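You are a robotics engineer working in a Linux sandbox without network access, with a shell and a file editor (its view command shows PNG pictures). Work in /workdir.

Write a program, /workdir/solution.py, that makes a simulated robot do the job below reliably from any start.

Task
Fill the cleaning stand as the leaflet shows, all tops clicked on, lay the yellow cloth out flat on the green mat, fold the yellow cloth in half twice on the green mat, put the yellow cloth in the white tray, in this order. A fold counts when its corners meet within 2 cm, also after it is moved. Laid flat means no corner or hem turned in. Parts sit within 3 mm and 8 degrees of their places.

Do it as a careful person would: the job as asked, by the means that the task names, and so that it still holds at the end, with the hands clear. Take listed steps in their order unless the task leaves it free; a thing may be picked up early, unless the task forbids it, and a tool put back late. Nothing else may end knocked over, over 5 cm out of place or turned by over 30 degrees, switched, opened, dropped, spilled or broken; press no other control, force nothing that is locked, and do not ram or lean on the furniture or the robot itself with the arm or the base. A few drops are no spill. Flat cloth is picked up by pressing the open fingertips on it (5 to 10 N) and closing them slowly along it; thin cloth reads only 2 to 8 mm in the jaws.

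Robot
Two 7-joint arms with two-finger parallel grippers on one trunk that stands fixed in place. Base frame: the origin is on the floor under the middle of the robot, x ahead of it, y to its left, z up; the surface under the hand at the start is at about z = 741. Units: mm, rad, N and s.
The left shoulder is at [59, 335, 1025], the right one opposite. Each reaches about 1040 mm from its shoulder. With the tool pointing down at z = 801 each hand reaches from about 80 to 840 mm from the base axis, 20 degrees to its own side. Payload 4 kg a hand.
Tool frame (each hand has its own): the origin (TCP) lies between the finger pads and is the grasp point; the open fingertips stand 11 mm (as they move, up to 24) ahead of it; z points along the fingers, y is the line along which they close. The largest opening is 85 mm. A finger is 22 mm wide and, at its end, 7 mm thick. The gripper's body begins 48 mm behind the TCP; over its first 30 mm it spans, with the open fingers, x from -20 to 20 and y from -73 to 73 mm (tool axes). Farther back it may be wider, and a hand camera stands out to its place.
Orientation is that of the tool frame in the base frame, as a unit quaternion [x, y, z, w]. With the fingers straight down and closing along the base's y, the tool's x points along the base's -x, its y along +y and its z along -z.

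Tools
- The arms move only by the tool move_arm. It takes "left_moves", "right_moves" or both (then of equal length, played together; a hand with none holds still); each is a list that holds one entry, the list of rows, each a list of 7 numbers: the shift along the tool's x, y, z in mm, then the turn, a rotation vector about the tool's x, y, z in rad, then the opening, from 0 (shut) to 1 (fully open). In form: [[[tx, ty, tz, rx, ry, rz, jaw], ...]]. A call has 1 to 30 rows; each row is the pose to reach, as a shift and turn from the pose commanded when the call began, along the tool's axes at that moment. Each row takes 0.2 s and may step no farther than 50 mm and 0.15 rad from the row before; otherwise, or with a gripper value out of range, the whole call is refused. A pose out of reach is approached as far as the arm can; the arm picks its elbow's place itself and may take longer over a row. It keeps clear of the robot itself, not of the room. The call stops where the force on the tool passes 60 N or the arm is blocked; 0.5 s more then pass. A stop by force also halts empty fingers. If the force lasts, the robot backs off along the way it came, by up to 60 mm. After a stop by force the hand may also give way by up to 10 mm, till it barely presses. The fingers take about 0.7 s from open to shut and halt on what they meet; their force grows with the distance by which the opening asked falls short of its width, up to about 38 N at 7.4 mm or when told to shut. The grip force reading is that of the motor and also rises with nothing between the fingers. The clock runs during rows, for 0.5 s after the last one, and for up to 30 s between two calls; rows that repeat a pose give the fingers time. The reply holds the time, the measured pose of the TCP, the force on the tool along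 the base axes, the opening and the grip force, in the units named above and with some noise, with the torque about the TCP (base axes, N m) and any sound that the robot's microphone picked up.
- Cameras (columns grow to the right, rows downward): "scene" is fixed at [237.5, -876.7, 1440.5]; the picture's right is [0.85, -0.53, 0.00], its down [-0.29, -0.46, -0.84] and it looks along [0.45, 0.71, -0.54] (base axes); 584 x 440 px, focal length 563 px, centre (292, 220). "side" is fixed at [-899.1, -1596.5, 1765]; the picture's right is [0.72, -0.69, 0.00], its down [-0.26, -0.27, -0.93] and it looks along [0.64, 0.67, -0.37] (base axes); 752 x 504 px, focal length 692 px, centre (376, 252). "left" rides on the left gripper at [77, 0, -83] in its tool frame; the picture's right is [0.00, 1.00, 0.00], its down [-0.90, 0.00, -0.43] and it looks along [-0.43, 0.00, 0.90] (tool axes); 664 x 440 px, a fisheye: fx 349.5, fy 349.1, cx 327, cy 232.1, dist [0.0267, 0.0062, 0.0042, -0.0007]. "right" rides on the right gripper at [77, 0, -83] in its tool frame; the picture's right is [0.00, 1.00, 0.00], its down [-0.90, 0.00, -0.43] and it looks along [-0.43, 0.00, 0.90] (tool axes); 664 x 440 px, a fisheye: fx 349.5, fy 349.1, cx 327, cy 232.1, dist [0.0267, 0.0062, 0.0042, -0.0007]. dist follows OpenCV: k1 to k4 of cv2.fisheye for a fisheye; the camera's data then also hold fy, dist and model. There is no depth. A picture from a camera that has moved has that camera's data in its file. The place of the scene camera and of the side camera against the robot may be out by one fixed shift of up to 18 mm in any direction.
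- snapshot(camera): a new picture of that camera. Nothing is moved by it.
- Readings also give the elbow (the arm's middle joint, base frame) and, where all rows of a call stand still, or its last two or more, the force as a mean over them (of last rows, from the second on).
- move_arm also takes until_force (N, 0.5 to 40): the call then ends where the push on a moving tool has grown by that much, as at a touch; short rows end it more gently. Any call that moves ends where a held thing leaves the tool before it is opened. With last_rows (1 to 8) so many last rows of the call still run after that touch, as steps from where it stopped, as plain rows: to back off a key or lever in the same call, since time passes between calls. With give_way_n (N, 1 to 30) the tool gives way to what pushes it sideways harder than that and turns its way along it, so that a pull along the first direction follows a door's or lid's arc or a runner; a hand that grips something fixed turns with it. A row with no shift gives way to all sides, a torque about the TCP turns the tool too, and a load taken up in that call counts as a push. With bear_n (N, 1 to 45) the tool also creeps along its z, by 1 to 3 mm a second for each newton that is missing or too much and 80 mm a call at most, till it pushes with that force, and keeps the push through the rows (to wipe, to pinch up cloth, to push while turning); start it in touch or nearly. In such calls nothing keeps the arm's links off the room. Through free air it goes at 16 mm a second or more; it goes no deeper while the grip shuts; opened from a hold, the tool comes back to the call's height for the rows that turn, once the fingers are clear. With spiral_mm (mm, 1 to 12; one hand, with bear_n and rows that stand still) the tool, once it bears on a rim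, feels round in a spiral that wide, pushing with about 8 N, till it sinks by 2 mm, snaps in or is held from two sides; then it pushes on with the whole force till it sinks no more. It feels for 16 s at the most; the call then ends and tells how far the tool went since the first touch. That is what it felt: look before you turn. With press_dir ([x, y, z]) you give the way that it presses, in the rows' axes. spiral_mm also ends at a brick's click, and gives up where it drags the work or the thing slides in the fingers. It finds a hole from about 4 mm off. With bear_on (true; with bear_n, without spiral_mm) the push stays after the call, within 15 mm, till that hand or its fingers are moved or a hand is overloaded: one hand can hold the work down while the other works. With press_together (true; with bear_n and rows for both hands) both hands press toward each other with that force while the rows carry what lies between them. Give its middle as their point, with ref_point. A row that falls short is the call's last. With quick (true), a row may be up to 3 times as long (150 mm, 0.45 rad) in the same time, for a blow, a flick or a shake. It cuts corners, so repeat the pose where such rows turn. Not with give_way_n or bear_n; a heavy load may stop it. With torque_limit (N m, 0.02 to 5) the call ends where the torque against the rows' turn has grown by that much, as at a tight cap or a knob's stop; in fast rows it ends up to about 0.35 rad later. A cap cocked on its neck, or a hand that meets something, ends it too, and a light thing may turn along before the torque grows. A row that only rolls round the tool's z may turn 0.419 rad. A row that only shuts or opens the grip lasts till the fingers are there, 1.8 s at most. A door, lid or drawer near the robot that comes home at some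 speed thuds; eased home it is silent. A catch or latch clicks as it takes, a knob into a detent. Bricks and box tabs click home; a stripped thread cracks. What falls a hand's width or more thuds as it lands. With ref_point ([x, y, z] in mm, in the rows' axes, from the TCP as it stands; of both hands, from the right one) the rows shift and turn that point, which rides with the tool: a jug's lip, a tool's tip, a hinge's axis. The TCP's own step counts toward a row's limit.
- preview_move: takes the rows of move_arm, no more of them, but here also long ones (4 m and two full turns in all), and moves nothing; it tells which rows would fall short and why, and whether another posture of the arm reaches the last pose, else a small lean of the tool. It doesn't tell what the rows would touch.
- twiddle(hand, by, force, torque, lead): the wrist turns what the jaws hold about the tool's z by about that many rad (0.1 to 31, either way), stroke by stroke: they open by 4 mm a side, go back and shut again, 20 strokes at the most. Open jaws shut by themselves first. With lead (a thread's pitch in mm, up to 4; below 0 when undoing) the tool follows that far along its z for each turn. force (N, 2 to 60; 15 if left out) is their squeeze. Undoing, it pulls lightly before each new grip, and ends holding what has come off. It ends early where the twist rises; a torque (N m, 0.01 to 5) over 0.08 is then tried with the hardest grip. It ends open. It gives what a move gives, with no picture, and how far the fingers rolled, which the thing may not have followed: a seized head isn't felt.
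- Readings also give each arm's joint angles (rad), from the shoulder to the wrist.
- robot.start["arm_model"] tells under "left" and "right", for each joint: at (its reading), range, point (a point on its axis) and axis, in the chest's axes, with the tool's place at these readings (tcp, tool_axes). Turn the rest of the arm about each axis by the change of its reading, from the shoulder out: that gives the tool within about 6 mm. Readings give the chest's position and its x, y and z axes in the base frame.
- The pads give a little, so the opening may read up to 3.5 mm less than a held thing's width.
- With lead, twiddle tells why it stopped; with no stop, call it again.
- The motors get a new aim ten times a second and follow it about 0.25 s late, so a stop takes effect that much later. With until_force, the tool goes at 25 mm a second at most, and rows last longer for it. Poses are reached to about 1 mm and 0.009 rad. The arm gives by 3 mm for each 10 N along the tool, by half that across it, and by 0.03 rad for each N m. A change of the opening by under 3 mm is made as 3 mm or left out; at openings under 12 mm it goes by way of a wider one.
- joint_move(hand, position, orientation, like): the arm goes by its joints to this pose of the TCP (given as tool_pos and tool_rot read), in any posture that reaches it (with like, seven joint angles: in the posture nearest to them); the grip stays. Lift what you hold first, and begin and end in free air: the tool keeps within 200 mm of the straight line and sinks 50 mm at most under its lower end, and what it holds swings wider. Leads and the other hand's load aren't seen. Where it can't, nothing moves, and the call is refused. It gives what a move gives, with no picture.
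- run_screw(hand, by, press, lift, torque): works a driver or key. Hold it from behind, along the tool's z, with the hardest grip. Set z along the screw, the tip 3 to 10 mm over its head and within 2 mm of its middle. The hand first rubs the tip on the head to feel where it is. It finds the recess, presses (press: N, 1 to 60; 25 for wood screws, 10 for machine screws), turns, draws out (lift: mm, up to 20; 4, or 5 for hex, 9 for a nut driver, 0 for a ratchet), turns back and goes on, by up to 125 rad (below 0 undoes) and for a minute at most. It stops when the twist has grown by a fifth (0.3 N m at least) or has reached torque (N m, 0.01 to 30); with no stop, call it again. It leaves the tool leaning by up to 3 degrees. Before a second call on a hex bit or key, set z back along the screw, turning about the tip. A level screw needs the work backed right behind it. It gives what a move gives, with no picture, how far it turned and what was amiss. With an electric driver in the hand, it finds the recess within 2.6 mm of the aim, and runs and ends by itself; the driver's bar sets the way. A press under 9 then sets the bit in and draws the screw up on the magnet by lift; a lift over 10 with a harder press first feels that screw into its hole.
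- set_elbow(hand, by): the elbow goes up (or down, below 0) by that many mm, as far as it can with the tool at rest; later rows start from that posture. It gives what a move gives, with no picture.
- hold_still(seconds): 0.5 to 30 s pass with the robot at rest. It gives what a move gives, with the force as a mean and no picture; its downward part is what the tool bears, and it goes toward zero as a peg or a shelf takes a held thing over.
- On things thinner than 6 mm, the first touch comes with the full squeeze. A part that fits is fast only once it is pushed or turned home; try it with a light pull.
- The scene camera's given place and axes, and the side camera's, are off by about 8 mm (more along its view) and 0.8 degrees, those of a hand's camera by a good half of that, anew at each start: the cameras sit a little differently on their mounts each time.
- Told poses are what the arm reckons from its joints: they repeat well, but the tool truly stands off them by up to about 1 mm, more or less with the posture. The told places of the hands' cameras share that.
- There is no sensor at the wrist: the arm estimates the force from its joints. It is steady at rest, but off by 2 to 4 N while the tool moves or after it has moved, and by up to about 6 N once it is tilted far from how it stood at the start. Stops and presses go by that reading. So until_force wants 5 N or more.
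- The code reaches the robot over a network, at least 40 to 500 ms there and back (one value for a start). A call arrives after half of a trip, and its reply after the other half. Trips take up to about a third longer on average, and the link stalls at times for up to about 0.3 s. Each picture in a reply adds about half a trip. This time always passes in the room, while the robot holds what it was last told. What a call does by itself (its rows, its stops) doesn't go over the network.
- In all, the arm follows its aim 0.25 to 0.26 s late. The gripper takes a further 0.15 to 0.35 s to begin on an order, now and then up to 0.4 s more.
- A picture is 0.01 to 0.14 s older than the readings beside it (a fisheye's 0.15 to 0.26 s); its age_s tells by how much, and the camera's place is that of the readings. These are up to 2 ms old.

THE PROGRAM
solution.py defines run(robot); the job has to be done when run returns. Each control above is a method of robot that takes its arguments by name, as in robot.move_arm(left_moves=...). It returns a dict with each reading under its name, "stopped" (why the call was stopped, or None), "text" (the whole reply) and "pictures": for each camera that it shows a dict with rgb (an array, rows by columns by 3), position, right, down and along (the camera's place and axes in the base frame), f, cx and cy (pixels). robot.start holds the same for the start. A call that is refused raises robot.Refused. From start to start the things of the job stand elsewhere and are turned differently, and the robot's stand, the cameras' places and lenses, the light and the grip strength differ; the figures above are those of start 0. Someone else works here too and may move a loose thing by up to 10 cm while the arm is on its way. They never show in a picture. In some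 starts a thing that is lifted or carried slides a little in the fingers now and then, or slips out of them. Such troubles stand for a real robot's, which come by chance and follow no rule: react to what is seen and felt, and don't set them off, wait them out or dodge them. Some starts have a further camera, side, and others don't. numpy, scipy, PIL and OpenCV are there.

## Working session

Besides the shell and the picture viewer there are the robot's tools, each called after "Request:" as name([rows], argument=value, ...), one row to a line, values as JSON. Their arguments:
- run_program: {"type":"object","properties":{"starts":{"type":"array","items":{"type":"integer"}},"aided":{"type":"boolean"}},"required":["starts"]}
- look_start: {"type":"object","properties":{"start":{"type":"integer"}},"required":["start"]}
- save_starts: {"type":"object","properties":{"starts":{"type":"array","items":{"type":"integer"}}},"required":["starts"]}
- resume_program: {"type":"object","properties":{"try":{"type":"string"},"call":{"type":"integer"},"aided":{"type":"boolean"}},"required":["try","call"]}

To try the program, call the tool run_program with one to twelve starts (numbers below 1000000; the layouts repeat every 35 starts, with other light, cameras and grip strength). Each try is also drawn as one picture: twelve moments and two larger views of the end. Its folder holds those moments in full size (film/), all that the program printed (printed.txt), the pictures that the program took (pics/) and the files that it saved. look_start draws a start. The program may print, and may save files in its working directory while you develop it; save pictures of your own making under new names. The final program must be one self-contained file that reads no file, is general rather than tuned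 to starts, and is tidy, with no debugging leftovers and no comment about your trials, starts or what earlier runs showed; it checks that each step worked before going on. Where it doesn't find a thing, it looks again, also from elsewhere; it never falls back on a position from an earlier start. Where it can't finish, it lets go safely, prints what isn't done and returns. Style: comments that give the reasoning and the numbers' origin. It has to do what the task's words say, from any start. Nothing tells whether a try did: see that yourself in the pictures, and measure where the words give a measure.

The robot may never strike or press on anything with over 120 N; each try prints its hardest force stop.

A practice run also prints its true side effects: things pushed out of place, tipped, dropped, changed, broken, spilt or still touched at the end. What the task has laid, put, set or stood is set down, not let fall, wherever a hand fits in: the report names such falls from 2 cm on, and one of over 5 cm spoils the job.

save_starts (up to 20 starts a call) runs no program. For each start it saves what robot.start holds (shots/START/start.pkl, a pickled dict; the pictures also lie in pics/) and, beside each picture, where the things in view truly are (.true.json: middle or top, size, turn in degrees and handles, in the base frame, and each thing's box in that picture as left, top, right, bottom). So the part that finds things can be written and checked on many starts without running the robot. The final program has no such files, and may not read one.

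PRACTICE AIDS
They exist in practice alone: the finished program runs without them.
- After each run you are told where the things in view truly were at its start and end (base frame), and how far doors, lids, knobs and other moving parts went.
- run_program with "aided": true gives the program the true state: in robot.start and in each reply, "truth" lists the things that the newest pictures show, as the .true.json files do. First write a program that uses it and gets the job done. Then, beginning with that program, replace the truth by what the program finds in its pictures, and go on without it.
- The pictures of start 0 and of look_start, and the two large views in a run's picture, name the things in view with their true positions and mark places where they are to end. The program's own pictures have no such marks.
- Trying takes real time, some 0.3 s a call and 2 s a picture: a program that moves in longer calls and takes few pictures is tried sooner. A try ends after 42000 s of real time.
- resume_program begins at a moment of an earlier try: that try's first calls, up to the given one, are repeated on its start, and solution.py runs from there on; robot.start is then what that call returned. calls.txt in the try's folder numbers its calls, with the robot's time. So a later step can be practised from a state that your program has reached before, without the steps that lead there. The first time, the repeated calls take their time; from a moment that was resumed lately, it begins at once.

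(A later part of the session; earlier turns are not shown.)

```bash
cd /workdir && cat dev/src/70_clothsight.py dev/src/90_main.py
```

```text
# ---------------------------------------------------------------- seeing the cloth

CLOTH = 297.0  # its side when it lies relaxed; it can be pushed together by some per cent
TRAY, TRAY_RIM = 212.0, 23.0  # the side of the tray's rim, and its height over the mat


def yellowness(view):
    """From -1 to 1, and 0 half way across the cloth's edge."""
    red, green_part, blue = cv2.split(cv2.GaussianBlur(view.colour, (0, 0), 0.7))
    return np.clip(4 * ((np.minimum(red, green_part) - blue) / (green_part + 0.03) - 0.31), -1, 1)


def across(direction):
    return np.cross(UP, direction)


def square_radius(points, middle, yaw):
    """Half the side of the least square with that middle and yaw that holds the points."""
    return np.abs(((points - middle) @ turn(yaw * UP))[..., :2]).max()


def line_through(points):
    """The best straight line: a point, its direction from first to last, and the worst miss."""
    middle = points.mean(axis=0)
    direction = np.linalg.svd(points - middle, full_matrices=False)[2][0]
    direction *= np.sign(direction @ (points[-1] - points[0]))
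    return middle, direction, np.abs((points - middle) @ across(direction)).max()


def hanging_tip(views, mat, top, depth=130):
    """The lowest 30 mm of the cloth that hangs from `top`, as those points (mat's axes) within
    `depth` of it along y that every view shows yellow, or all but one in which a finger hides them."""
    points = at_height(top, 0) + np.mgrid[-130:131:3, -depth:depth + 1:3, 50:int(top[2]) - 70:2].reshape(3, -1).T
    hidden = np.zeros(len(points))
    for view in views:
        pixels = np.rint(view.project(mat.to_base(points))).astype(int)
        inside = view.inside(pixels)
        columns, rows = pixels[inside].T
        fingers = view.own_fingers()
        yellow = ndimage.binary_dilation(yellowness(view) > -0.25, iterations=2)  # edge on, the tip is very thin
        cloth = np.any([fingers, *blobs(yellow | fingers, 2000)], axis=0)
        hidden = hidden[inside] + fingers[rows, columns]
        keep = cloth[rows, columns] & (hidden < len(views) / 2)
        points, hidden = points[inside][keep], hidden[keep]
    if len(points) < 30:
        raise Trouble("the cloth does not hang from the hand")
    lowest = points[np.argmin(points[:, 2] + 10 * hidden)]
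    return points[(np.abs(points - lowest) <= [40, 40, 30]).all(axis=1)]


def search_tray(views, mat):
    """The middle of the tray and the yaw of its sides (mat's axes), from its rim: a thin bright square."""
    pitch = 1.5
    x, y = np.meshgrid(np.arange(-100, 520, pitch), np.arange(-600, -30, pitch))
    grid = np.dstack([x, y, np.full_like(x, TRAY_RIM)])
    ridges = [cv2.morphologyEx(np.log(view.value + 0.05), cv2.MORPH_TOPHAT, disc(3)) for view in views]
    ridge = seen_from_above(views, [np.minimum(own / 0.08, 1) for own in ridges],
                            [view.own_fingers() for view in views], mat.to_base(grid))
    best = (0.0, None, None)
    for yaw in np.arange(-np.pi / 4, np.pi / 4, 0.02):
        corners = 110 + ring(TRAY / np.sqrt(2) / pitch, 4) @ turn(UP * (yaw + np.pi / 4)).T
        square = cv2.polylines(np.zeros((221, 221), np.float32), [np.rint(corners[:, :2]).astype(np.int32)], True, 1.0)
        match = cv2.filter2D(ridge, -1, square / square.sum(), borderType=cv2.BORDER_CONSTANT)
        if match.max() > best[0]:
            best = (match.max(), at_height(grid.reshape(-1, 3)[np.argmax(match)], 0), yaw)
    print('tray', best, mat.to_base(best[1]), np.degrees(best[2] + mat.yaw)) #DEV
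    if best[0] < 0.4:
        raise Trouble("the white tray is not in view")
    return best[1:]


class Corner:
    """Where two stretches of an outline meet; both run away from there in steps of 1 mm."""

    def __init__(self, stretches):
        (a, first, bend_a), (b, second, bend_b) = (line_through(own[8:48]) for own in stretches)
        self.edges, self.inward = (first, second), unit(first + second)
        self.angle = wrap(bearing(second) - bearing(first))
        self.point = a + first * ((b - a) @ across(second)) / min(first @ across(second), -0.3)
        self.tip = stretches[0][0]
        # Below 1 for a corner of the cloth that lies open: square, sharp, and with straight edges.
        self.flaw = max(abs(self.angle - np.pi / 2) / 0.3, norm(self.point - self.tip) / 6, bend_a / 3, bend_b / 3)


class Patch:
    """The cloth as one view from above shows it, in the mat's axes."""

    def __init__(self, view, mat):
        x, y = np.meshgrid(np.arange(BENCH_FRONT - 60, 460), np.arange(-680, BENCH_LEFT))
        self.view, self.mat, self.grid = view, mat, np.dstack([x, y, np.zeros_like(x)])
        yellow, known = self.yellow_in(view)
        if not (found := blobs(yellow, 4000)):
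            raise Trouble("the yellow cloth is not in view")
        self.mask = ndimage.binary_fill_holes(found[0])
        self.whole = known[ndimage.binary_dilation(self.mask, iterations=3)].all()
        self.points = self.grid[self.mask]
        self.area, self.middle = len(self.points), self.points.mean(axis=0)
        # The outline runs anticlockwise in even steps of 1 mm.
        rim = ndimage.gaussian_filter1d(outline(self.mask)[::-1], 1.0, axis=0, mode="wrap") + self.grid[0, 0, :2]
        walked = np.cumsum(np.linalg.norm(rim - np.roll(rim, 1, axis=0), axis=1))
        steps = np.arange(walked[-1])
        self.outline = np.column_stack([*(np.interp(steps, walked, axis) for axis in rim.T), 0 * steps])
        self.corners = sorted(map(self.corner_at, self.bends()), key=lambda corner: corner.flaw)

    def yellow_in(self, view):
        """Which points of the grid are yellow in that view, and which it shows at all.
        The sheen on a ridge is pale, so thin slits are closed."""
        pixels = view.project(self.mat.to_base(self.grid + 1.5 * UP))
        known = view.inside(pixels) & (sample(view.own_fingers().astype(np.float32), pixels) < 0.5)
        yellow = known & (sample(yellowness(view), pixels) > 0)
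        return cv2.morphologyEx(yellow.astype(np.uint8), cv2.MORPH_CLOSE, disc(4)) > 0, known

    def still_there(self, view, point, radius):
        """Whether a close view shows the outline round that point where it was, within some 10 mm."""
        yellow, known = self.yellow_in(view)
        known &= np.linalg.norm(self.grid - point, axis=2) < radius
        rim = self.mask & ~ndimage.binary_erosion(self.mask)
        print('still', np.sum(known & (yellow != self.mask)) / max(np.sum(known & rim), 1), np.sum(known & rim)) #DEV
        return np.sum(known & (yellow != self.mask)) <= 10 * np.sum(known & rim)

    def bends(self):
        """The steps at which the outline turns left sharply."""
        ahead, behind = np.roll(self.outline, -12, axis=0) - self.outline, self.outline - np.roll(self.outline, 12, axis=0)
        turning = np.arctan2(np.cross(behind, ahead)[:, 2], np.sum(behind * ahead, axis=1))
        return np.flatnonzero((turning > 0.6) & (turning == ndimage.maximum_filter1d(turning, 31, mode="wrap")))

    def corner_at(self, step):
        reach = np.arange(min(int(CLOTH), len(self.outline) // 2))
        return Corner([self.outline[(step + way * reach) % len(self.outline)] for way in (1, -1)])

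    def farthest(self, direction):
        """The corner, good or bad, that lies farthest that way."""
        return max(self.corners or [self.corner_at(np.argmax(self.outline @ direction))],
                   key=lambda corner: corner.tip @ direction)

    def inward(self, point, radius=45):
        return unit(self.points[np.linalg.norm(self.points - point, axis=1) < radius].mean(axis=0) - point)

    def next_corner(self, held):
        """Of the corners on the robot's side, the outermost as seen from the held one at the left.
        No cloth lies beyond the line between the two, where it would stay draped over it."""
        far = [corner for corner in self.corners if norm(corner.tip - at_height(held, 0)) > 130]
        return min(far or [self.farthest(-LEFT)], key=lambda corner: bearing(across(corner.tip - held)))

    def true_edges(self):
        """Pairs of open corners with a whole side between them; seen from outside, the left one first."""
        pairs = itertools.permutations([corner for corner in self.corners if corner.flaw < 1], 2)
        return [(left.point, right.point) for left, right in pairs
                if 0.88 * CLOTH < norm(side := right.point - left.point) < 1.05 * CLOTH
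                and min(left.edges[0] @ side, -right.edges[1] @ side) > 0.95 * norm(side)]

    def shadows(self):
        """Where narrow shadows lie; smooth cloth has none."""
        light = sample(np.log(self.view.value + 0.05), self.view.project(self.mat.to_base(self.grid)))
        return cv2.morphologyEx(cv2.GaussianBlur(light, (0, 0), 1.5), cv2.MORPH_BLACKHAT, disc(7)) > 0.08

    def creases(self):
        """The area of those shadows, well inside the outline."""
        return np.sum(self.shadows() & (ndimage.distance_transform_edt(self.mask) > 20))

    def smoothest(self):
        """The middle and radius of the largest circle of smooth cloth."""
        room = ndimage.distance_transform_edt(self.mask & ~self.shadows())[self.mask]
        return self.points[np.argmax(room)], room.max()

    def is_flat(self):
        """Four true corners and the full size: no corner or hem is turned in."""
        return (max(corner.flaw for corner in self.four_corners()) < 1
                and self.side_lengths().min() > 0.96 * CLOTH and self.area > 0.95 * CLOTH ** 2)

    def is_rectangle(self, length, width, less=10, more=14):
        """Whether it fills a rectangle of about that size. Edges that miss each other by
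        20 mm in a fold add 10 mm to the length, and the fold's bulge adds about 4 more."""
        _, _, *size = self.box()
        excess = np.array(size) - [length, width]
        print('rectangle?', excess, self.area / np.prod(size), self.creases()) #DEV
        return -less < excess.min() and excess.max() < more and self.area > 0.88 * np.prod(size)

    def box(self):
        """The least rectangle round the cloth: its middle, the direction of the axis that
        points most nearly at the robot, and its length that way and across."""
        (x, y), _, degrees = cv2.minAreaRect(self.outline[:, :2].astype(np.float32))
        way = -heading(wrap(4 * np.radians(degrees)) / 4)
        return np.array([x, y, 0.0]), way, np.ptp(self.outline @ way), np.ptp(self.outline @ across(way))

    def four_corners(self):
        """Of a roughly rectangular cloth, anticlockwise from the near left one."""
        way = self.box()[1]
        return [self.farthest(heading(bearing(way) + (k - 0.5) * np.pi / 2)) for k in range(4)]

    def side_lengths(self):
        """The near, right, far and left side."""
        points = np.array([corner.point for corner in self.four_corners()])
        return np.linalg.norm(np.roll(points, -1, axis=0) - points, axis=1)


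# ---------------------------------------------------------------- the whole job

def find_mat(rig):
    """Find the mat, and calibrate both hand cameras on it from several sides."""
    bench_z = 741.0  # as given; the fit finds the true height
    park(rig, "right")
    mat = rough_mat([rig.look_at("left", np.array([600, 0, bench_z]), 420, pitched(-0.6, 0.3))], bench_z)
    views = []
    for hand, side in (("left", 1), ("right", -1)):
        for distance, yaw, lean in ((370, -2.2, 0.2), (290, -1.2, 0.35), (390, 0, 0.1), (250, 0, 0.4), (330, 1.2, 0.1)):
            target = mat.centre + [-40, 50 * side, 0]
            out = rig.arms[hand].outward(target)
            views.append(rig.look_at(hand, target, distance, tool_rot(out + side * yaw, lean * heading(out))))
            mat = rough_mat(views, bench_z) if len(views) > 2 else mat
        park(rig, hand)
    mat, rig.mounts = calibrate(views, mat)
    rig.wall_y = min(mat.to_base([x, WALL, 0])[1] for x in (-450, -150))
    # The left hand does the fine work: close views of one edge pin its camera down at that range.
    edge = mat.to_base([-mat.half, 0, 0])
    for yaw in (2.0, 0.0, -2.0):
        rig.swing_to("left", edge + 170 * UP, tool_rot(rig.arms["left"].outward(edge) + yaw))
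        rig.go("left", edge + 65 * UP)
        views.append(rig.look("left"))
        rig.go("left", edge + 170 * UP, within=10)
    mat, rig.mounts = calibrate(views, mat)
    print('mat', mat.centre, np.degrees(mat.yaw), mat.half * 2, *[m * [1, 1, 1, 57, 57, 57, 100] for m in rig.mounts.values()], np.median(abs(calibrate.fit.fun))); SAVE(mat, rig.mounts) #DEV
    return mat



def run(robot):
    rig = Rig(robot)
    to_do = ["fill the cleaning stand", "spread, fold and put away the yellow cloth"]
    try:
        mat = find_mat(rig)
        Fitter(rig, Bench(mat)).fill()
        to_do.pop(0)
        print('STAND DONE') #DEV
        Folder(rig, mat).finish()
        print("Done.")
    except Trouble as trouble:
        print(f"Not done: {'; '.join(to_do)}. Reason: {trouble}.")
    for hand in HANDS:
        with contextlib.suppress(Trouble):
            park(rig, hand)
```

```bash
cd /workdir && cat dev/src/00_head.py dev/src/05_gripper.py dev/src/20_arm.py
```

```text
"""Fill the cleaning stand, then spread, fold and put away the yellow cloth."""
import contextlib
import itertools

import cv2
import numpy as np
from scipy import ndimage
from scipy.optimize import least_squares
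from scipy.spatial.transform import Rotation

HANDS = ("left", "right")
UP = np.array([0.0, 0.0, 1.0])
FULL_OPENING = 85.0


class Trouble(Exception):
    """A step did not go as planned; whoever catches this looks again and retries."""


# ---------------------------------------------------------------- geometry

def norm(v):
    return float(np.linalg.norm(v))


def unit(v):
    v = np.asarray(v, float)
    return v / np.maximum(np.linalg.norm(v, axis=-1, keepdims=True), 1e-9)


def wrap(angle):
    return (angle + np.pi) % (2 * np.pi) - np.pi


def heading(angle):
    return np.array([np.cos(angle), np.sin(angle), 0.0])


def bearing(v):
    return float(np.arctan2(v[1], v[0]))


def at_height(p, z):
    return np.array([p[0], p[1], z], float)


def turn(rotvec):
    return cv2.Rodrigues(np.asarray(rotvec, float))[0]


def rotvec_of(rot):
    return Rotation.from_matrix(rot).as_rotvec()


def swing(a, b):
    """Rotation vector of the shortest turn that takes unit vector a to b."""
    axis = np.cross(a, b)
    return unit(axis) * np.arctan2(norm(axis), np.dot(a, b))


def tool_rot(yaw, lean=(0.0, 0.0, 0.0)):
    """Fingers down with the camera's side toward `yaw`, then tipped so that the
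    fingers point toward the level vector `lean` by its length in rad."""
    x = heading(yaw)
    return turn(np.cross(lean, UP)) @ np.column_stack([x, np.cross(x, UP), -UP])


def pitched(yaw, pitch):
    """The tool tipped about the line along which it closes; above 0 the camera rises."""
    return tool_rot(yaw, pitch * heading(yaw))


def yaw_and_lean(rot):
    """The inverse of tool_rot."""
    tip = swing(-UP, rot[:, 2])
    return bearing(turn(-tip) @ rot[:, 0]), np.cross(UP, tip)



# ---------------------------------------------------------------- the gripper's shape

HAND_CAMERA = np.array([77.0, 0.0, -83.0])


def tip_ahead(opening):
    """How far the fingertips stand ahead of the TCP. The fingers swing on 57 mm links,
    which gives the stated 24 mm when nearly shut and 11 mm when wide open."""
    return 24 - 57.15 + np.sqrt(57.15 ** 2 - (opening / 2 - 5.8) ** 2)


def finger_boxes(opening):
    """Boxes (lowest and highest corner, tool axes) round both pads, knuckles and links."""
    half, tip = opening / 2, tip_ahead(opening)
    one = np.array([[[-11, half, tip - 40], [11, half + 12, tip]],
                    [[-14, half, tip - 62], [14, half + 31, tip - 37]],
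                    [[-20, 10, -100], [20, 62 + 0.3 * half, tip - 55]]])
    return np.vstack([one, np.sort(one * [1, -1, 1], axis=1)])


# The rest of the hand, measured with the other hand's camera: its body and wrist, the box
# on its back, the camera, and the module above the camera.
HAND_BOXES = np.array([[[-40, -40, -200], [40, 40, -95]], [[-48, -48, -330], [48, 48, -200]],
                       [[-55, -22, -120], [-30, 22, -84]], [[20, -17, -114], [98, 17, -82]],
                       [[30, -48, -168], [80, 48, -140]], [[-20, -35, -100], [20, 35, -48]]], float)


def box_corners(boxes):
    return np.array([list(itertools.product(*box.T)) for box in boxes])


def gap_to_boxes(points, boxes):
    """The least distance from any of the points to any of the boxes; below 0 inside."""
    beyond = np.maximum(boxes[:, 0] - points[:, None], points[:, None] - boxes[:, 1])
    gaps = np.linalg.norm(np.maximum(beyond, 0), axis=2) + np.minimum(beyond.max(axis=2), 0)
    return float(gaps.min(initial=np.inf))

# ---------------------------------------------------------------- arms

class Arm:
    """Kinematics of one arm, from robot.start["arm_model"]."""

    def __init__(self, start, hand):
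        model = start["arm_model"][hand]
        origin, axes = np.array(start["chest position"]), np.array(start["chest axes"])
        self.zero = np.array(model["at"])
        self.limits = np.array(model["range"])
        self.points = origin + np.array(model["point"]) @ axes
        self.axes = unit(np.array(model["axis"]) @ axes)
        self.tcp = origin + np.array(model["tcp"]) @ axes
        self.tool = Rotation.from_matrix((np.array(model["tool_axes"]) @ axes).T).as_matrix()
        self.shoulder, elbow, wrist = self.points[[1, 3, 5]]
        self.span = norm(elbow - self.shoulder) + norm(wrist - elbow)
        self.hand_length = norm(self.tcp - wrist)

    def forward(self, joints):
        """TCP, tool axes, and a point on and the direction of every joint's axis."""
        rot, shift, points, axes = np.eye(3), np.zeros(3), [], []
        for point, axis, angle in zip(self.points, self.axes, joints - self.zero):
            points.append(rot @ point + shift)
            axes.append(rot @ axis)
            step = turn(axis * angle)
            shift, rot = shift + rot @ (point - step @ point), rot @ step
        return rot @ self.tcp + shift, rot @ self.tool, np.array(points), np.array(axes)

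    def follow(self, joints, pos, rot, elbow_y=None, rounds=3):
        """Joint angles at a nearby pose, by least joint motion as the robot picks them;
        with elbow_y, the one posture that has the elbow at that y."""
        for _ in range(rounds):
            tcp, tool, points, axes = self.forward(joints)
            jacobian = np.vstack([np.cross(axes, tcp - points).T / 1000, axes.T])
            error = np.r_[(pos - tcp) / 1000, cv2.Rodrigues(rot @ tool.T)[0].ravel()]
            if elbow_y is not None:
                sway = np.cross(axes, points[3] - points)[:, 1] * (np.arange(7) < 3) / 1000
                jacobian = np.vstack([jacobian, sway])
                error = np.r_[error, np.clip(elbow_y - points[3, 1], -20, 20) / 1000]
            damped = jacobian @ jacobian.T + 1e-5 * np.eye(len(error))
            step = jacobian.T @ np.linalg.solve(damped, error)
            joints = joints + step * min(1.0, 0.5 / max(np.abs(step).max(), 1e-9))
        return joints

    def posture(self, pos, rot, elbow_y):
        """Joint angles for any pose, elbow up: followed from a plain posture with the fingers down."""
        joints = np.array([0.0, 0.6, 0.0, 1.3, 0.0, 1.24, 0.0])
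        plain = self.forward(joints)[:2]
        for share in np.linspace(0, 1, 20):
            joints = self.follow(joints, *self.between(plain, (pos, rot), share), elbow_y)
        return joints

    def give(self, joints, force):
        """How far a force on the TCP bends the arm. These joint stiffnesses (N mm per rad)
        match the stated 3 mm for 10 N, and show that it bends outward as well as up."""
        tcp, _, points, axes = self.forward(joints)
        levers = np.cross(axes, tcp - points)
        return levers.T @ (levers @ force / np.repeat([1.8e6, 5e5], [4, 3]))

    def wrist(self, pos, rot):
        return pos - self.hand_length * rot[:, 2]

    def spare_reach(self, pos, rot):
        """How much farther from the shoulder the wrist could be."""
        return self.span - norm(self.wrist(pos, rot) - self.shoulder)

    def within_reach(self, pos, rot):
        """The position, drawn in toward the shoulder at the same height if it is too far."""
        pos = np.array(pos, float)
        for _ in range(4):
            pos += heading(self.outward(self.wrist(pos, rot))) * min(self.spare_reach(pos, rot) - 20, 0)
        return pos

    def outward(self, pos):
        return bearing(pos - self.shoulder)

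    def between(self, start, end, share):
        """The pose that share of the way from one pose to another. The wrist's stop lies
        where the camera faces the shoulder, so a large turn goes round the other way."""
        numbers = []
        for pos, rot in (start, end):
            yaw, lean = yaw_and_lean(rot)
            numbers.append(np.r_[pos, self.outward(pos) + wrap(yaw - self.outward(pos)), lean])
        change = numbers[1] - numbers[0]
        if abs(wrap(change[3])) < 0.6:
            change[3] = wrap(change[3])
        mixed = numbers[0] + share * change
        return mixed[:3], tool_rot(mixed[3], mixed[4:])


class Rig:
    """The robot, moved by poses in the base frame."""

    def __init__(self, robot):
        self.robot = robot
        self.state = robot.start
        self.arms = {hand: Arm(robot.start, hand) for hand in HANDS}
        self.jaws = {hand: FULL_OPENING for hand in HANDS}
        self.mounts = {hand: np.zeros(7) for hand in HANDS}
        self.clicks = 0
        self.wall_y = 400.0  # beside the left elbow; on the safe side until the mat is found

    def pos(self, hand):
        return np.array(self.state[hand + "_tool_pos"], float)

    def rot(self, hand):
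        return Rotation.from_quat(self.state[hand + "_tool_rot"]).as_matrix()

    def pose(self, hand):
        return self.pos(hand), self.rot(hand)

    def joints(self, hand):
        return np.array(self.state[hand + "_joint angles"], float)

    def opening(self, hand):
        return self.state[hand + "_opening"]

    def force(self, hand):
        return np.array(self.state[hand + "_contact_force"], float)

    def look(self, hand):
        picture = self.robot.snapshot(camera=hand)["pictures"][hand]
        return View(picture, hand, self.pose(hand), self.opening(hand), self.mounts[hand])

    def steps(self, routes, stride):
        """Cut routes (hand: list of poses, played together) into rows of at most
        `stride` mm and 0.13 rad, which leaves room under the limit of 0.15 rad."""
        rows = {hand: [] for hand in routes}
        here = {hand: self.pose(hand) for hand in routes}
        for leg in zip(*routes.values()):
            count = 1
            for hand, goal in zip(routes, leg):
                probe = [self.arms[hand].between(here[hand], goal, s)[1] for s in np.linspace(0, 1, 5)]
                angle = 4 * max(norm(rotvec_of(a.T @ b)) for a, b in zip(probe, probe[1:]))
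                count = max(count, int(np.ceil(max(norm(goal[0] - here[hand][0]) / stride, angle / 0.13))))
            for hand, goal in zip(routes, leg):
                rows[hand] += [self.arms[hand].between(here[hand], goal, (k + 1) / count) for k in range(count)]
                here[hand] = goal
        return rows

    def row_to(self, hand, pos, rot):
        """The shift and turn, in the tool's axes, from where the hand is to that pose."""
        return (pos - self.pos(hand)) @ self.rot(hand), rotvec_of(self.rot(hand).T @ rot)

    def send(self, rows, **options):
        """One move_arm call; rows are (shift, turn, opening in mm) in the tool's axes."""
        moves = {hand + "_moves": [[[*map(float, shift), *map(float, spin), float(np.clip(jaw / FULL_OPENING, 0, 1))]
                                    for shift, spin, jaw in own]] for hand, own in rows.items()}
        try:
            self.state = self.robot.move_arm(**moves, **options)
        except self.robot.Refused as refusal:
            raise Trouble(f"a move was refused: {refusal}") from None
        for hand, own in rows.items():
            self.jaws[hand] = own[-1][2]
        self.clicks += any(word in str(self.state.get("heard")) for word in ("snap", "click"))
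        return self.state["stopped"]

    def play(self, routes, stride=45.0, jaw=None, **options):
        """Run routes; returns why the robot stopped early, or None. Two resting rows end
        them, because pictures lag the readings and the arm takes that long to settle."""
        poses = {hand: own + own[-1:] * 2 for hand, own in self.steps(routes, stride).items()}
        if not self.spares_wall(poses.get("left", [])):
            raise Trouble("the left elbow would come too near the wall")
        while any(poses.values()):
            rows = {hand: [(*self.row_to(hand, *pose), self.jaws[hand] if jaw is None else jaw) for pose in own[:30]]
                    for hand, own in poses.items()}
            # A rotation vector flips over at half a turn, so a call ends before that.
            count = min(next((k for k, row in enumerate(own) if norm(row[1]) > 2.9), len(own))
                        for own in rows.values())
            stopped = self.send({hand: own[:max(count, 1)] for hand, own in rows.items()}, **options)
            if stopped:
                return stopped
            poses = {hand: own[max(count, 1):] for hand, own in poses.items()}
        return None

    def travel(self, routes, within=3.0, **options):
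        """Run routes through free air, and make sure that the hands arrive."""
        for _ in range(3):
            if stopped := self.play(routes, **options):
                raise Trouble(stopped)
            routes = {hand: own[-1:] for hand, own in routes.items()}
            miss = max(norm(self.pos(hand) - own[0][0]) for hand, own in routes.items())
            if miss < within:
                return
        if miss > max(within, 3):
            raise Trouble(f"a hand stays {miss:.0f} mm short of its aim")

    def go(self, hand, pos, rot=None, **options):
        self.travel({hand: [(np.asarray(pos, float), self.rot(hand) if rot is None else rot)]}, **options)

    def feel(self, hand, pos, rot=None, force=6.0, stride=4.0):
        """Move slowly until the push has grown by `force`; tells whether it did."""
        goal = (np.asarray(pos, float), self.rot(hand) if rot is None else rot)
        return bool(self.play({hand: [goal]}, stride, until_force=force))

    def fingers(self, hands, openings, **options):
        """Stand still and step the fingers through openings (mm), one a row."""
        still = np.zeros(3)
        return self.send({hand: [(still, still, jaw) for jaw in openings] for hand in hands}, **options)

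    def press(self, hand, force, floor):
        """Push down harder and harder, till there is a click, that force is reached or the
        TCP has sunk to the height `floor`; then ease off. The arm is a spring, so the aim
        goes on against the way that it bends or has strayed, which keeps the push straight."""
        clicks, start, jaw = self.clicks, self.pos(hand), self.jaws[hand]
        sunk = still = np.zeros(3)
        for _ in range(14):
            missing = force - self.force(hand)[2]
            if self.clicks > clicks or missing < 2 or self.pos(hand)[2] < floor:
                break
            bend = self.arms[hand].give(self.joints(hand), min(2 * missing, 16) * UP)
            step = -(bend + at_height(self.pos(hand) - start, 0)) @ self.rot(hand)
            stopped = self.send({hand: [(step * share, still, jaw) for share in (0.5, 1, 1, 1)]})
            sunk = still if stopped else sunk + step  # a stop takes the aim back by itself
            print('press', self.pos(hand) - UP * floor, self.force(hand), self.state.get('heard'), self.opening(hand), (stopped or '')[:70]) #DEV
            if stopped:
                break
        self.send({hand: [(-sunk * share, still, jaw) for share in (0.25, 0.5, 0.75, 1, 1)]})

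    def sound_posture(self, hand, pos, rot):
        """Joint angles with the elbow between shoulder and wrist, and well off the wall."""
        arm = self.arms[hand]
        midway = (arm.shoulder[1] + arm.wrist(pos, rot)[1]) / 2
        return arm.posture(pos, rot, np.clip(self.wall_y - 250, midway - 130, midway - 20))

    def can_work_at(self, hand, pos, rot):
        """Whether a pose is in reach, off the joints' stops, and with the wrist not so
        straight that small moves would swing the arm about."""
        arm = self.arms[hand]
        if arm.spare_reach(pos, rot) < 10 or abs(wrap(yaw_and_lean(rot)[0] - arm.outward(pos))) > 2.6:
            return False
        joints = self.sound_posture(hand, pos, rot)
        inside = (joints > arm.limits[:, 0] + 0.2) & (joints < arm.limits[:, 1] - [0.2, 0.2, 0.2, 0.15, 0.5, 0.08, 0.2])
        return inside.all() and joints[5] > 0.35 and norm(arm.forward(joints)[0] - pos) < 2

    def swing_to(self, hand, pos, rot, halvings=2):
        """Go by the joints, high in the air, into a sound posture; rows let the elbow drift.
        Where the robot finds no way, it goes in shorter stages."""
        like = self.sound_posture(hand, self.arms[hand].within_reach(pos, rot), rot)
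        pos, rot = self.arms[hand].forward(like)[:2]
        try:
            self.state = self.robot.joint_move(hand=hand, position=pos.tolist(), like=like.tolist(),
                                               orientation=Rotation.from_matrix(rot).as_quat().tolist())
        except self.robot.Refused:
            if halvings == 0:
                return self.go(hand, pos, rot, within=10)
            self.swing_to(hand, *self.arms[hand].between(self.pose(hand), (pos, rot), 0.5), halvings - 1)
            return self.swing_to(hand, pos, rot, halvings - 1)
        if self.state["stopped"]:
            raise Trouble(self.state["stopped"])
        self.fingers([hand], [self.jaws[hand]])  # time to settle

    def look_at(self, hand, target, distance, rot, slant=0.2):
        """A picture with the target that far away, in the part clear of the fingers;
        a slant of 0.48 would put it in the middle."""
        self.jaws[hand] = FULL_OPENING
        self.swing_to(hand, target - rot @ (distance * unit([-slant, 0, 1]) + HAND_CAMERA), rot)
        return self.look(hand)

    def spares_wall(self, poses, margin=0.0):
        """Whether the left elbow would stay off the wall through these rows."""
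        arm, joints = self.arms["left"], self.joints("left")
        limit = max(self.wall_y - 95 - margin, arm.forward(joints)[2][3, 1] + 5)  # the elbow's shell is 65 mm thick
        for pos, rot in poses:
            joints = arm.follow(joints, pos, rot)
            if arm.forward(joints)[2][3, 1] > limit:
                return False
        return True
```

```bash
cd /workdir; cat dev/logwrap.py; cat dev/e20.py dev/e8.py dev/e11.py; cat dev/res.sh dev/build.sh
```

```text
# ---- dev logging wrapper
import pickle as _pk, time as _tm, traceback as _tb
class _Log:
    def __init__(s,robot):
        s._r=robot; s.start=robot.start; s.Refused=robot.Refused; s.log=[('start',{},s._strip(robot.start))]; s.truth={}; s._tr(robot.start)
    def _tr(s,r):
        t=r.get('truth')
        if t:
            for x in (t['things'] if isinstance(t,dict) else t): s.truth[x['name']]=x
    def _strip(s,r):
        r=dict(r); r['pictures']={c:{k:v for k,v in p.items() if k!='rgb'} for c,p in (r.get('pictures') or {}).items()}; return r
    def __getattr__(s,n):
        f=getattr(s._r,n)
        def call(**kw):
            t=_tm.time()
            try: r=f(**kw)
            except s.Refused as e:
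                s.log.append((n,kw,{'refused':str(e)})); raise
            q=s._strip(r); q['real']=_tm.time()-t; s.log.append((n,kw,q)); s._tr(r); return r
        return call
_print=print
_L=[None]
def print(*a):
    with open('debug.txt','a') as f: _print('[%d|p%d]'%(len(_L[0].log)-1,sum(x[0]=='snapshot' for x in _L[0].log)) if _L[0] else '',*a,file=f)
    _last[:]=a
_last=[]
np.set_printoptions(precision=2,suppress=True,linewidth=200)
def run(robot):
    L=_Log(robot); _L[0]=L; t=_tm.time()
    try: main(L)
    except Exception: print(_tb.format_exc()); _print(_tb.format_exc()[-120:]); _last[:]=[]
    finally:
        _pk.dump(L.log,open('log.pkl','wb')); _print('real %.0f s;'%(_tm.time()-t),' '.join(map(str,_last))[:200])
_N=dict(zip([SPRAY,BULB,GLUE,TUBE,BRUSH,SPRAY_CAP,NOZZLE,DROPPER_CAP,SWAB_CAP],['screen spray bottle','dust blower bulb','glue remover bottle','swab tube','lens brush','spray cap','blower nozzle','dropper cap','swab cap']))
def TRUE(shape):
    t=_L[0].truth.get(_N[shape]); return t and (t['centre'],t['tilt'])
def ERR(p):
    t=_L[0].truth.get(_N[p.shape] if isinstance(p,Part) else 'cleaning stand')
    if not t: return ''
    if isinstance(p,Part): return 'ERR %s tilt %.0f/%d'%(np.round(p.middle-t['centre'],1),np.degrees(np.arccos(np.clip(p.axis[2],-1,1))),t['tilt'])
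    return 'ERR %s yaw %.1f'%(np.round(p.top-UP*15-t['centre'],1),np.degrees(wrap(p.yaw-np.radians(t['yaw']))))
def SAVE(mat,mo):
    _pk.dump((np.r_[mat.centre,mat.yaw,2*mat.half],mo),open('cal.pkl','wb')); print('true mat',_L[0].truth.get('green mat'))
def BAD(p):
    t=_L[0].truth.get(_N[p.shape])
    if not t: return False
    ax=UP if t['tilt']<45 else heading(np.radians(t['yaw'])) if t['tilt']<135 else -UP
    return norm(p.middle-t['centre'])>4.5 or p.axis@ax<0.9
def CLOTH_(mat,label='',snap=True):
    if snap: _L[0].snapshot(camera='scene')
    t=_L[0].truth.get('yellow cloth')
    if not t: return None
    c=mat.to_local(np.array(t['own_corners'])); print('CLOTH',label,np.round(c).astype(int).tolist(),t.get('lies_open'),'t',[x[2]['time_s'] for x in _L[0].log if 'time_s' in x[2]][-1]); return c
CLOTH_STEPS=8
def main(robot): final_run(robot)

def main(robot):
    rig=Rig(robot); mat=find_mat(rig); F=Folder(rig,mat)
    for k in range(12):
        try:
            print('=====',k,F.folds,rig.state['time_s'])
            if F.step(): print('DONE',k); return
        except Trouble as t:
            print('TROUBLE',t); F.hands.let_go()
def main(robot):
    rig,mat=setup(robot); F=Folder(rig,mat); F.place=np.array([-20,-10,0.]); F.folds=FOLDS
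    if RELAY: F.find_tray(); F.spread(F.look())
    for k in range(STEPS):
        print('=====',k,F.folds,rig.state['time_s'])
        if F.step(): print('DONE',k); return
#!/bin/bash
# res.sh RUN:START exp.py : build with that run's calibration embedded
cd /workdir; python3 - "$1" > dev/_res.py <<'P'
import sys,pickle; sys.path.insert(0,'dev')
from pics import *
t=sys.argv[1]; s=log(t)[0][2]; m,mo=pickle.load(open(rundir(t)+'/cal.pkl','rb'))
print('''
def setup(robot):
    robot.start=dict(robot.start); robot.start['arm_model']=%r; robot.log[0][2]['arm_model']=robot.start['arm_model']
    rig=Rig(robot); mat=Mat(*%r); rig.mounts={h:np.array(v) for h,v in %r.items()}
    rig.wall_y = min(mat.to_base([x, WALL, 0])[1] for x in (-450, -150)); SAVE(mat,rig.mounts)
    for h in HANDS: rig.jaws[h]=0 if rig.opening(h)<12 else rig.opening(h)
    return rig,mat
'''%(s['arm_model'],m.tolist(),{h:v.tolist() for h,v in mo.items()}))
P
dev/build.sh dev/_res.py "${@:2}"
#!/bin/bash
# usage: build.sh [experiment.py]  (no arg: final)
cd /workdir
if [ -z "$1" ]; then cat dev/src/*.py | grep -v '#DEV' > solution.py
else cat dev/src/*.py | sed 's/^def run(robot)/def final_run(robot)/' > solution.py; cat dev/logwrap.py "$@" >> solution.py; fi
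cat dev/src/*.py > dev/sol.py
python3 -m py_compile solution.py
```

```bash
cd /workdir && python3 dev/cs.py 52 | cut -c1-900; ls runs | tail -12
```

```text
2: stand(1 troubles) | .28#79 r8.4 l2.0 c288 .48#90 P2.3 .58#93 P2.3 .71#97 | 1.00#100 FLAT P2.3/2.3 | .49#106 oh28/23 R(12,2,0.94,0) F1.7/2.0 | .26#123 R(5,4,0.96,1195) r0.0 P2.9 l2.3 c231 r2.0 c268 l2.0 c324 .40#146 P3.2 .39#149 P3.5 .41#153 | .60#156 .63#157 P2.0 l2.0 c277 r2.0 c330 l2.0 c319 .41#182 P3.2 .29#185 P2.3 !(the yellow cloth is not in view) | !(the yellow cloth is not in view) | !(the yellow cloth is not in view) NOT:Reason: the yellow cloth is not in view.
8: | | | | | | | | | | | | !(eft elbow would come too near the wall) | !(eft elbow would come too near the wall) | !(eft elbow would come too near the wall) | !(eft elbow would come too near the wall) | !(eft elbow would come too near the wall) | !(eft elbow would come too near the wall) NOT:left elbow would come too near the wall.
12: stand(0 troubles) | .31#78 r0.0 P2.0 l2.0 c322 .48#92 P4.0 .40#95 P2.0 .43#99 | .61#102 .62#103 P0.8 !(the cloth is not in the fingers) | .25#106 r4.4 l2.0 c191 r2.0 c303 l2.0 c314 .36#130 P3.2 .40#133 P2.4 .33#137 | .55#140 .59#141 P2.4 l2.0 c239 r2.0 c332 l2.0 c312 .36#168 P3.2 .30#171 P9.6 .50#175 | .98#178 FLAT P2.4/2.4 | .49#184 oh29/19 R(4,3,0.95,0) F2.4/2.0 | .26#201 R(12,3,0.94,0) E7.6 | .26#206 R(6,11,0.92,11) in-2 Done.
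18: stand(0 troubles) | .31#71 r0.0 P2.3 l2.0 c324 .49#83 P2.3 .54#86 P2.3 .65#90 | 1.00#93 FLAT P2.3/2.3 | .50#99 oh22/23 R(5,3,0.97,0) F2.3/2.3 | .25#116 R(-4,8,0.98,68) E2.9 | .27#121 R(12,5,0.95,30) in-6 Done.
19: stand(1 troubles) | .21#79 r2.4 l1.9 c304 .32#92 | .38#93 P1.9 l2.9 c186 r1.9 c278 l1.9 c336 .45#117 P1.9 .40#120 P2.4 !(the yellow cloth is not in view) | !(the yellow cloth is not in view) | !(the yellow cloth is not in view) NOT:Reason: the yellow cloth is not in view.
21: stand(1 troubles) | .23#79 r2.4 l2.8 c163 r2.4 c223 l2.8 c260 r2.0 c263 l1.6 c325 .40#124 P2.8 .37#127 P3.2 !(the yellow cloth is not in view) | !(the yellow cloth is not in view) | !(the yellow cloth is not in view) NOT:Reason: the yellow cloth is not in view.
27: stand(1 troubles) | .25#79 r2.8 l2.1 c298 .44#89 P2.4 .48#92 P2.4 .55#96 | .71#99 P2.4 l2.1 c344 .52#112 P2.1 .29#115 | .33#116 .32#117 r2.4 l2.1 c307 .47#130 P2.1 .43#133 P3.5 !(the yellow cloth is not in view) | !(the yellow cloth is not in view) | !(the yellow cloth is not in view) NOT:Reason: the yellow cloth is not in view.
28: stand(1 troubles) | .31#79 r2.5 l2.1 c316 .47#92 P9.1 .57#95 P2.5 .60#99 | .99#102 FLAT P2.5/2.5 | .49#108 oh25/26 R(3,3,0.96,0) F2.9/2.1 | .25#125 R(1,4,0.98,0) E2.5 | .26#130 R(19,-0.6,0.93,219) in3 Done.
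29: stand(0 troubles) | .30#73 r0.0 P2.0 l2.0 c324 .47#85 P6.8 .53#88 P2.3 .52#92 | .70#95 P3.2 l2.0 c275 r1.6 c314 l2.0 c320 .44#120 P2.3 .35#123 P5.2 !(the yellow cloth is not in view) | !(the yellow cloth is not in view) | !(the yellow cloth is not in view) NOT:Reason: the yellow cloth is not in view.
34: stand(2 troubles) | .29#88 r1.6 l2.0 c314 .49#99 P1.6 .57#102 P4.3 .59#106 | .93#109 f1.5 P4.9/6.5 .71#115 | 1.01#118 FLAT P2.3/2.3 | .49#124 oh25/29 R(0.71,3,0.97,0) F2.3/2.0 | .26#141 R(3,6,0.96,1) E3.6 | .25#146 R(3,4,0.96,0) in-1 Done.
050_start24
051_start24
052_start12
052_start18
052_start19
052_start2
052_start21
052_start27
052_start28
052_start29
052_start34
052_start8
```

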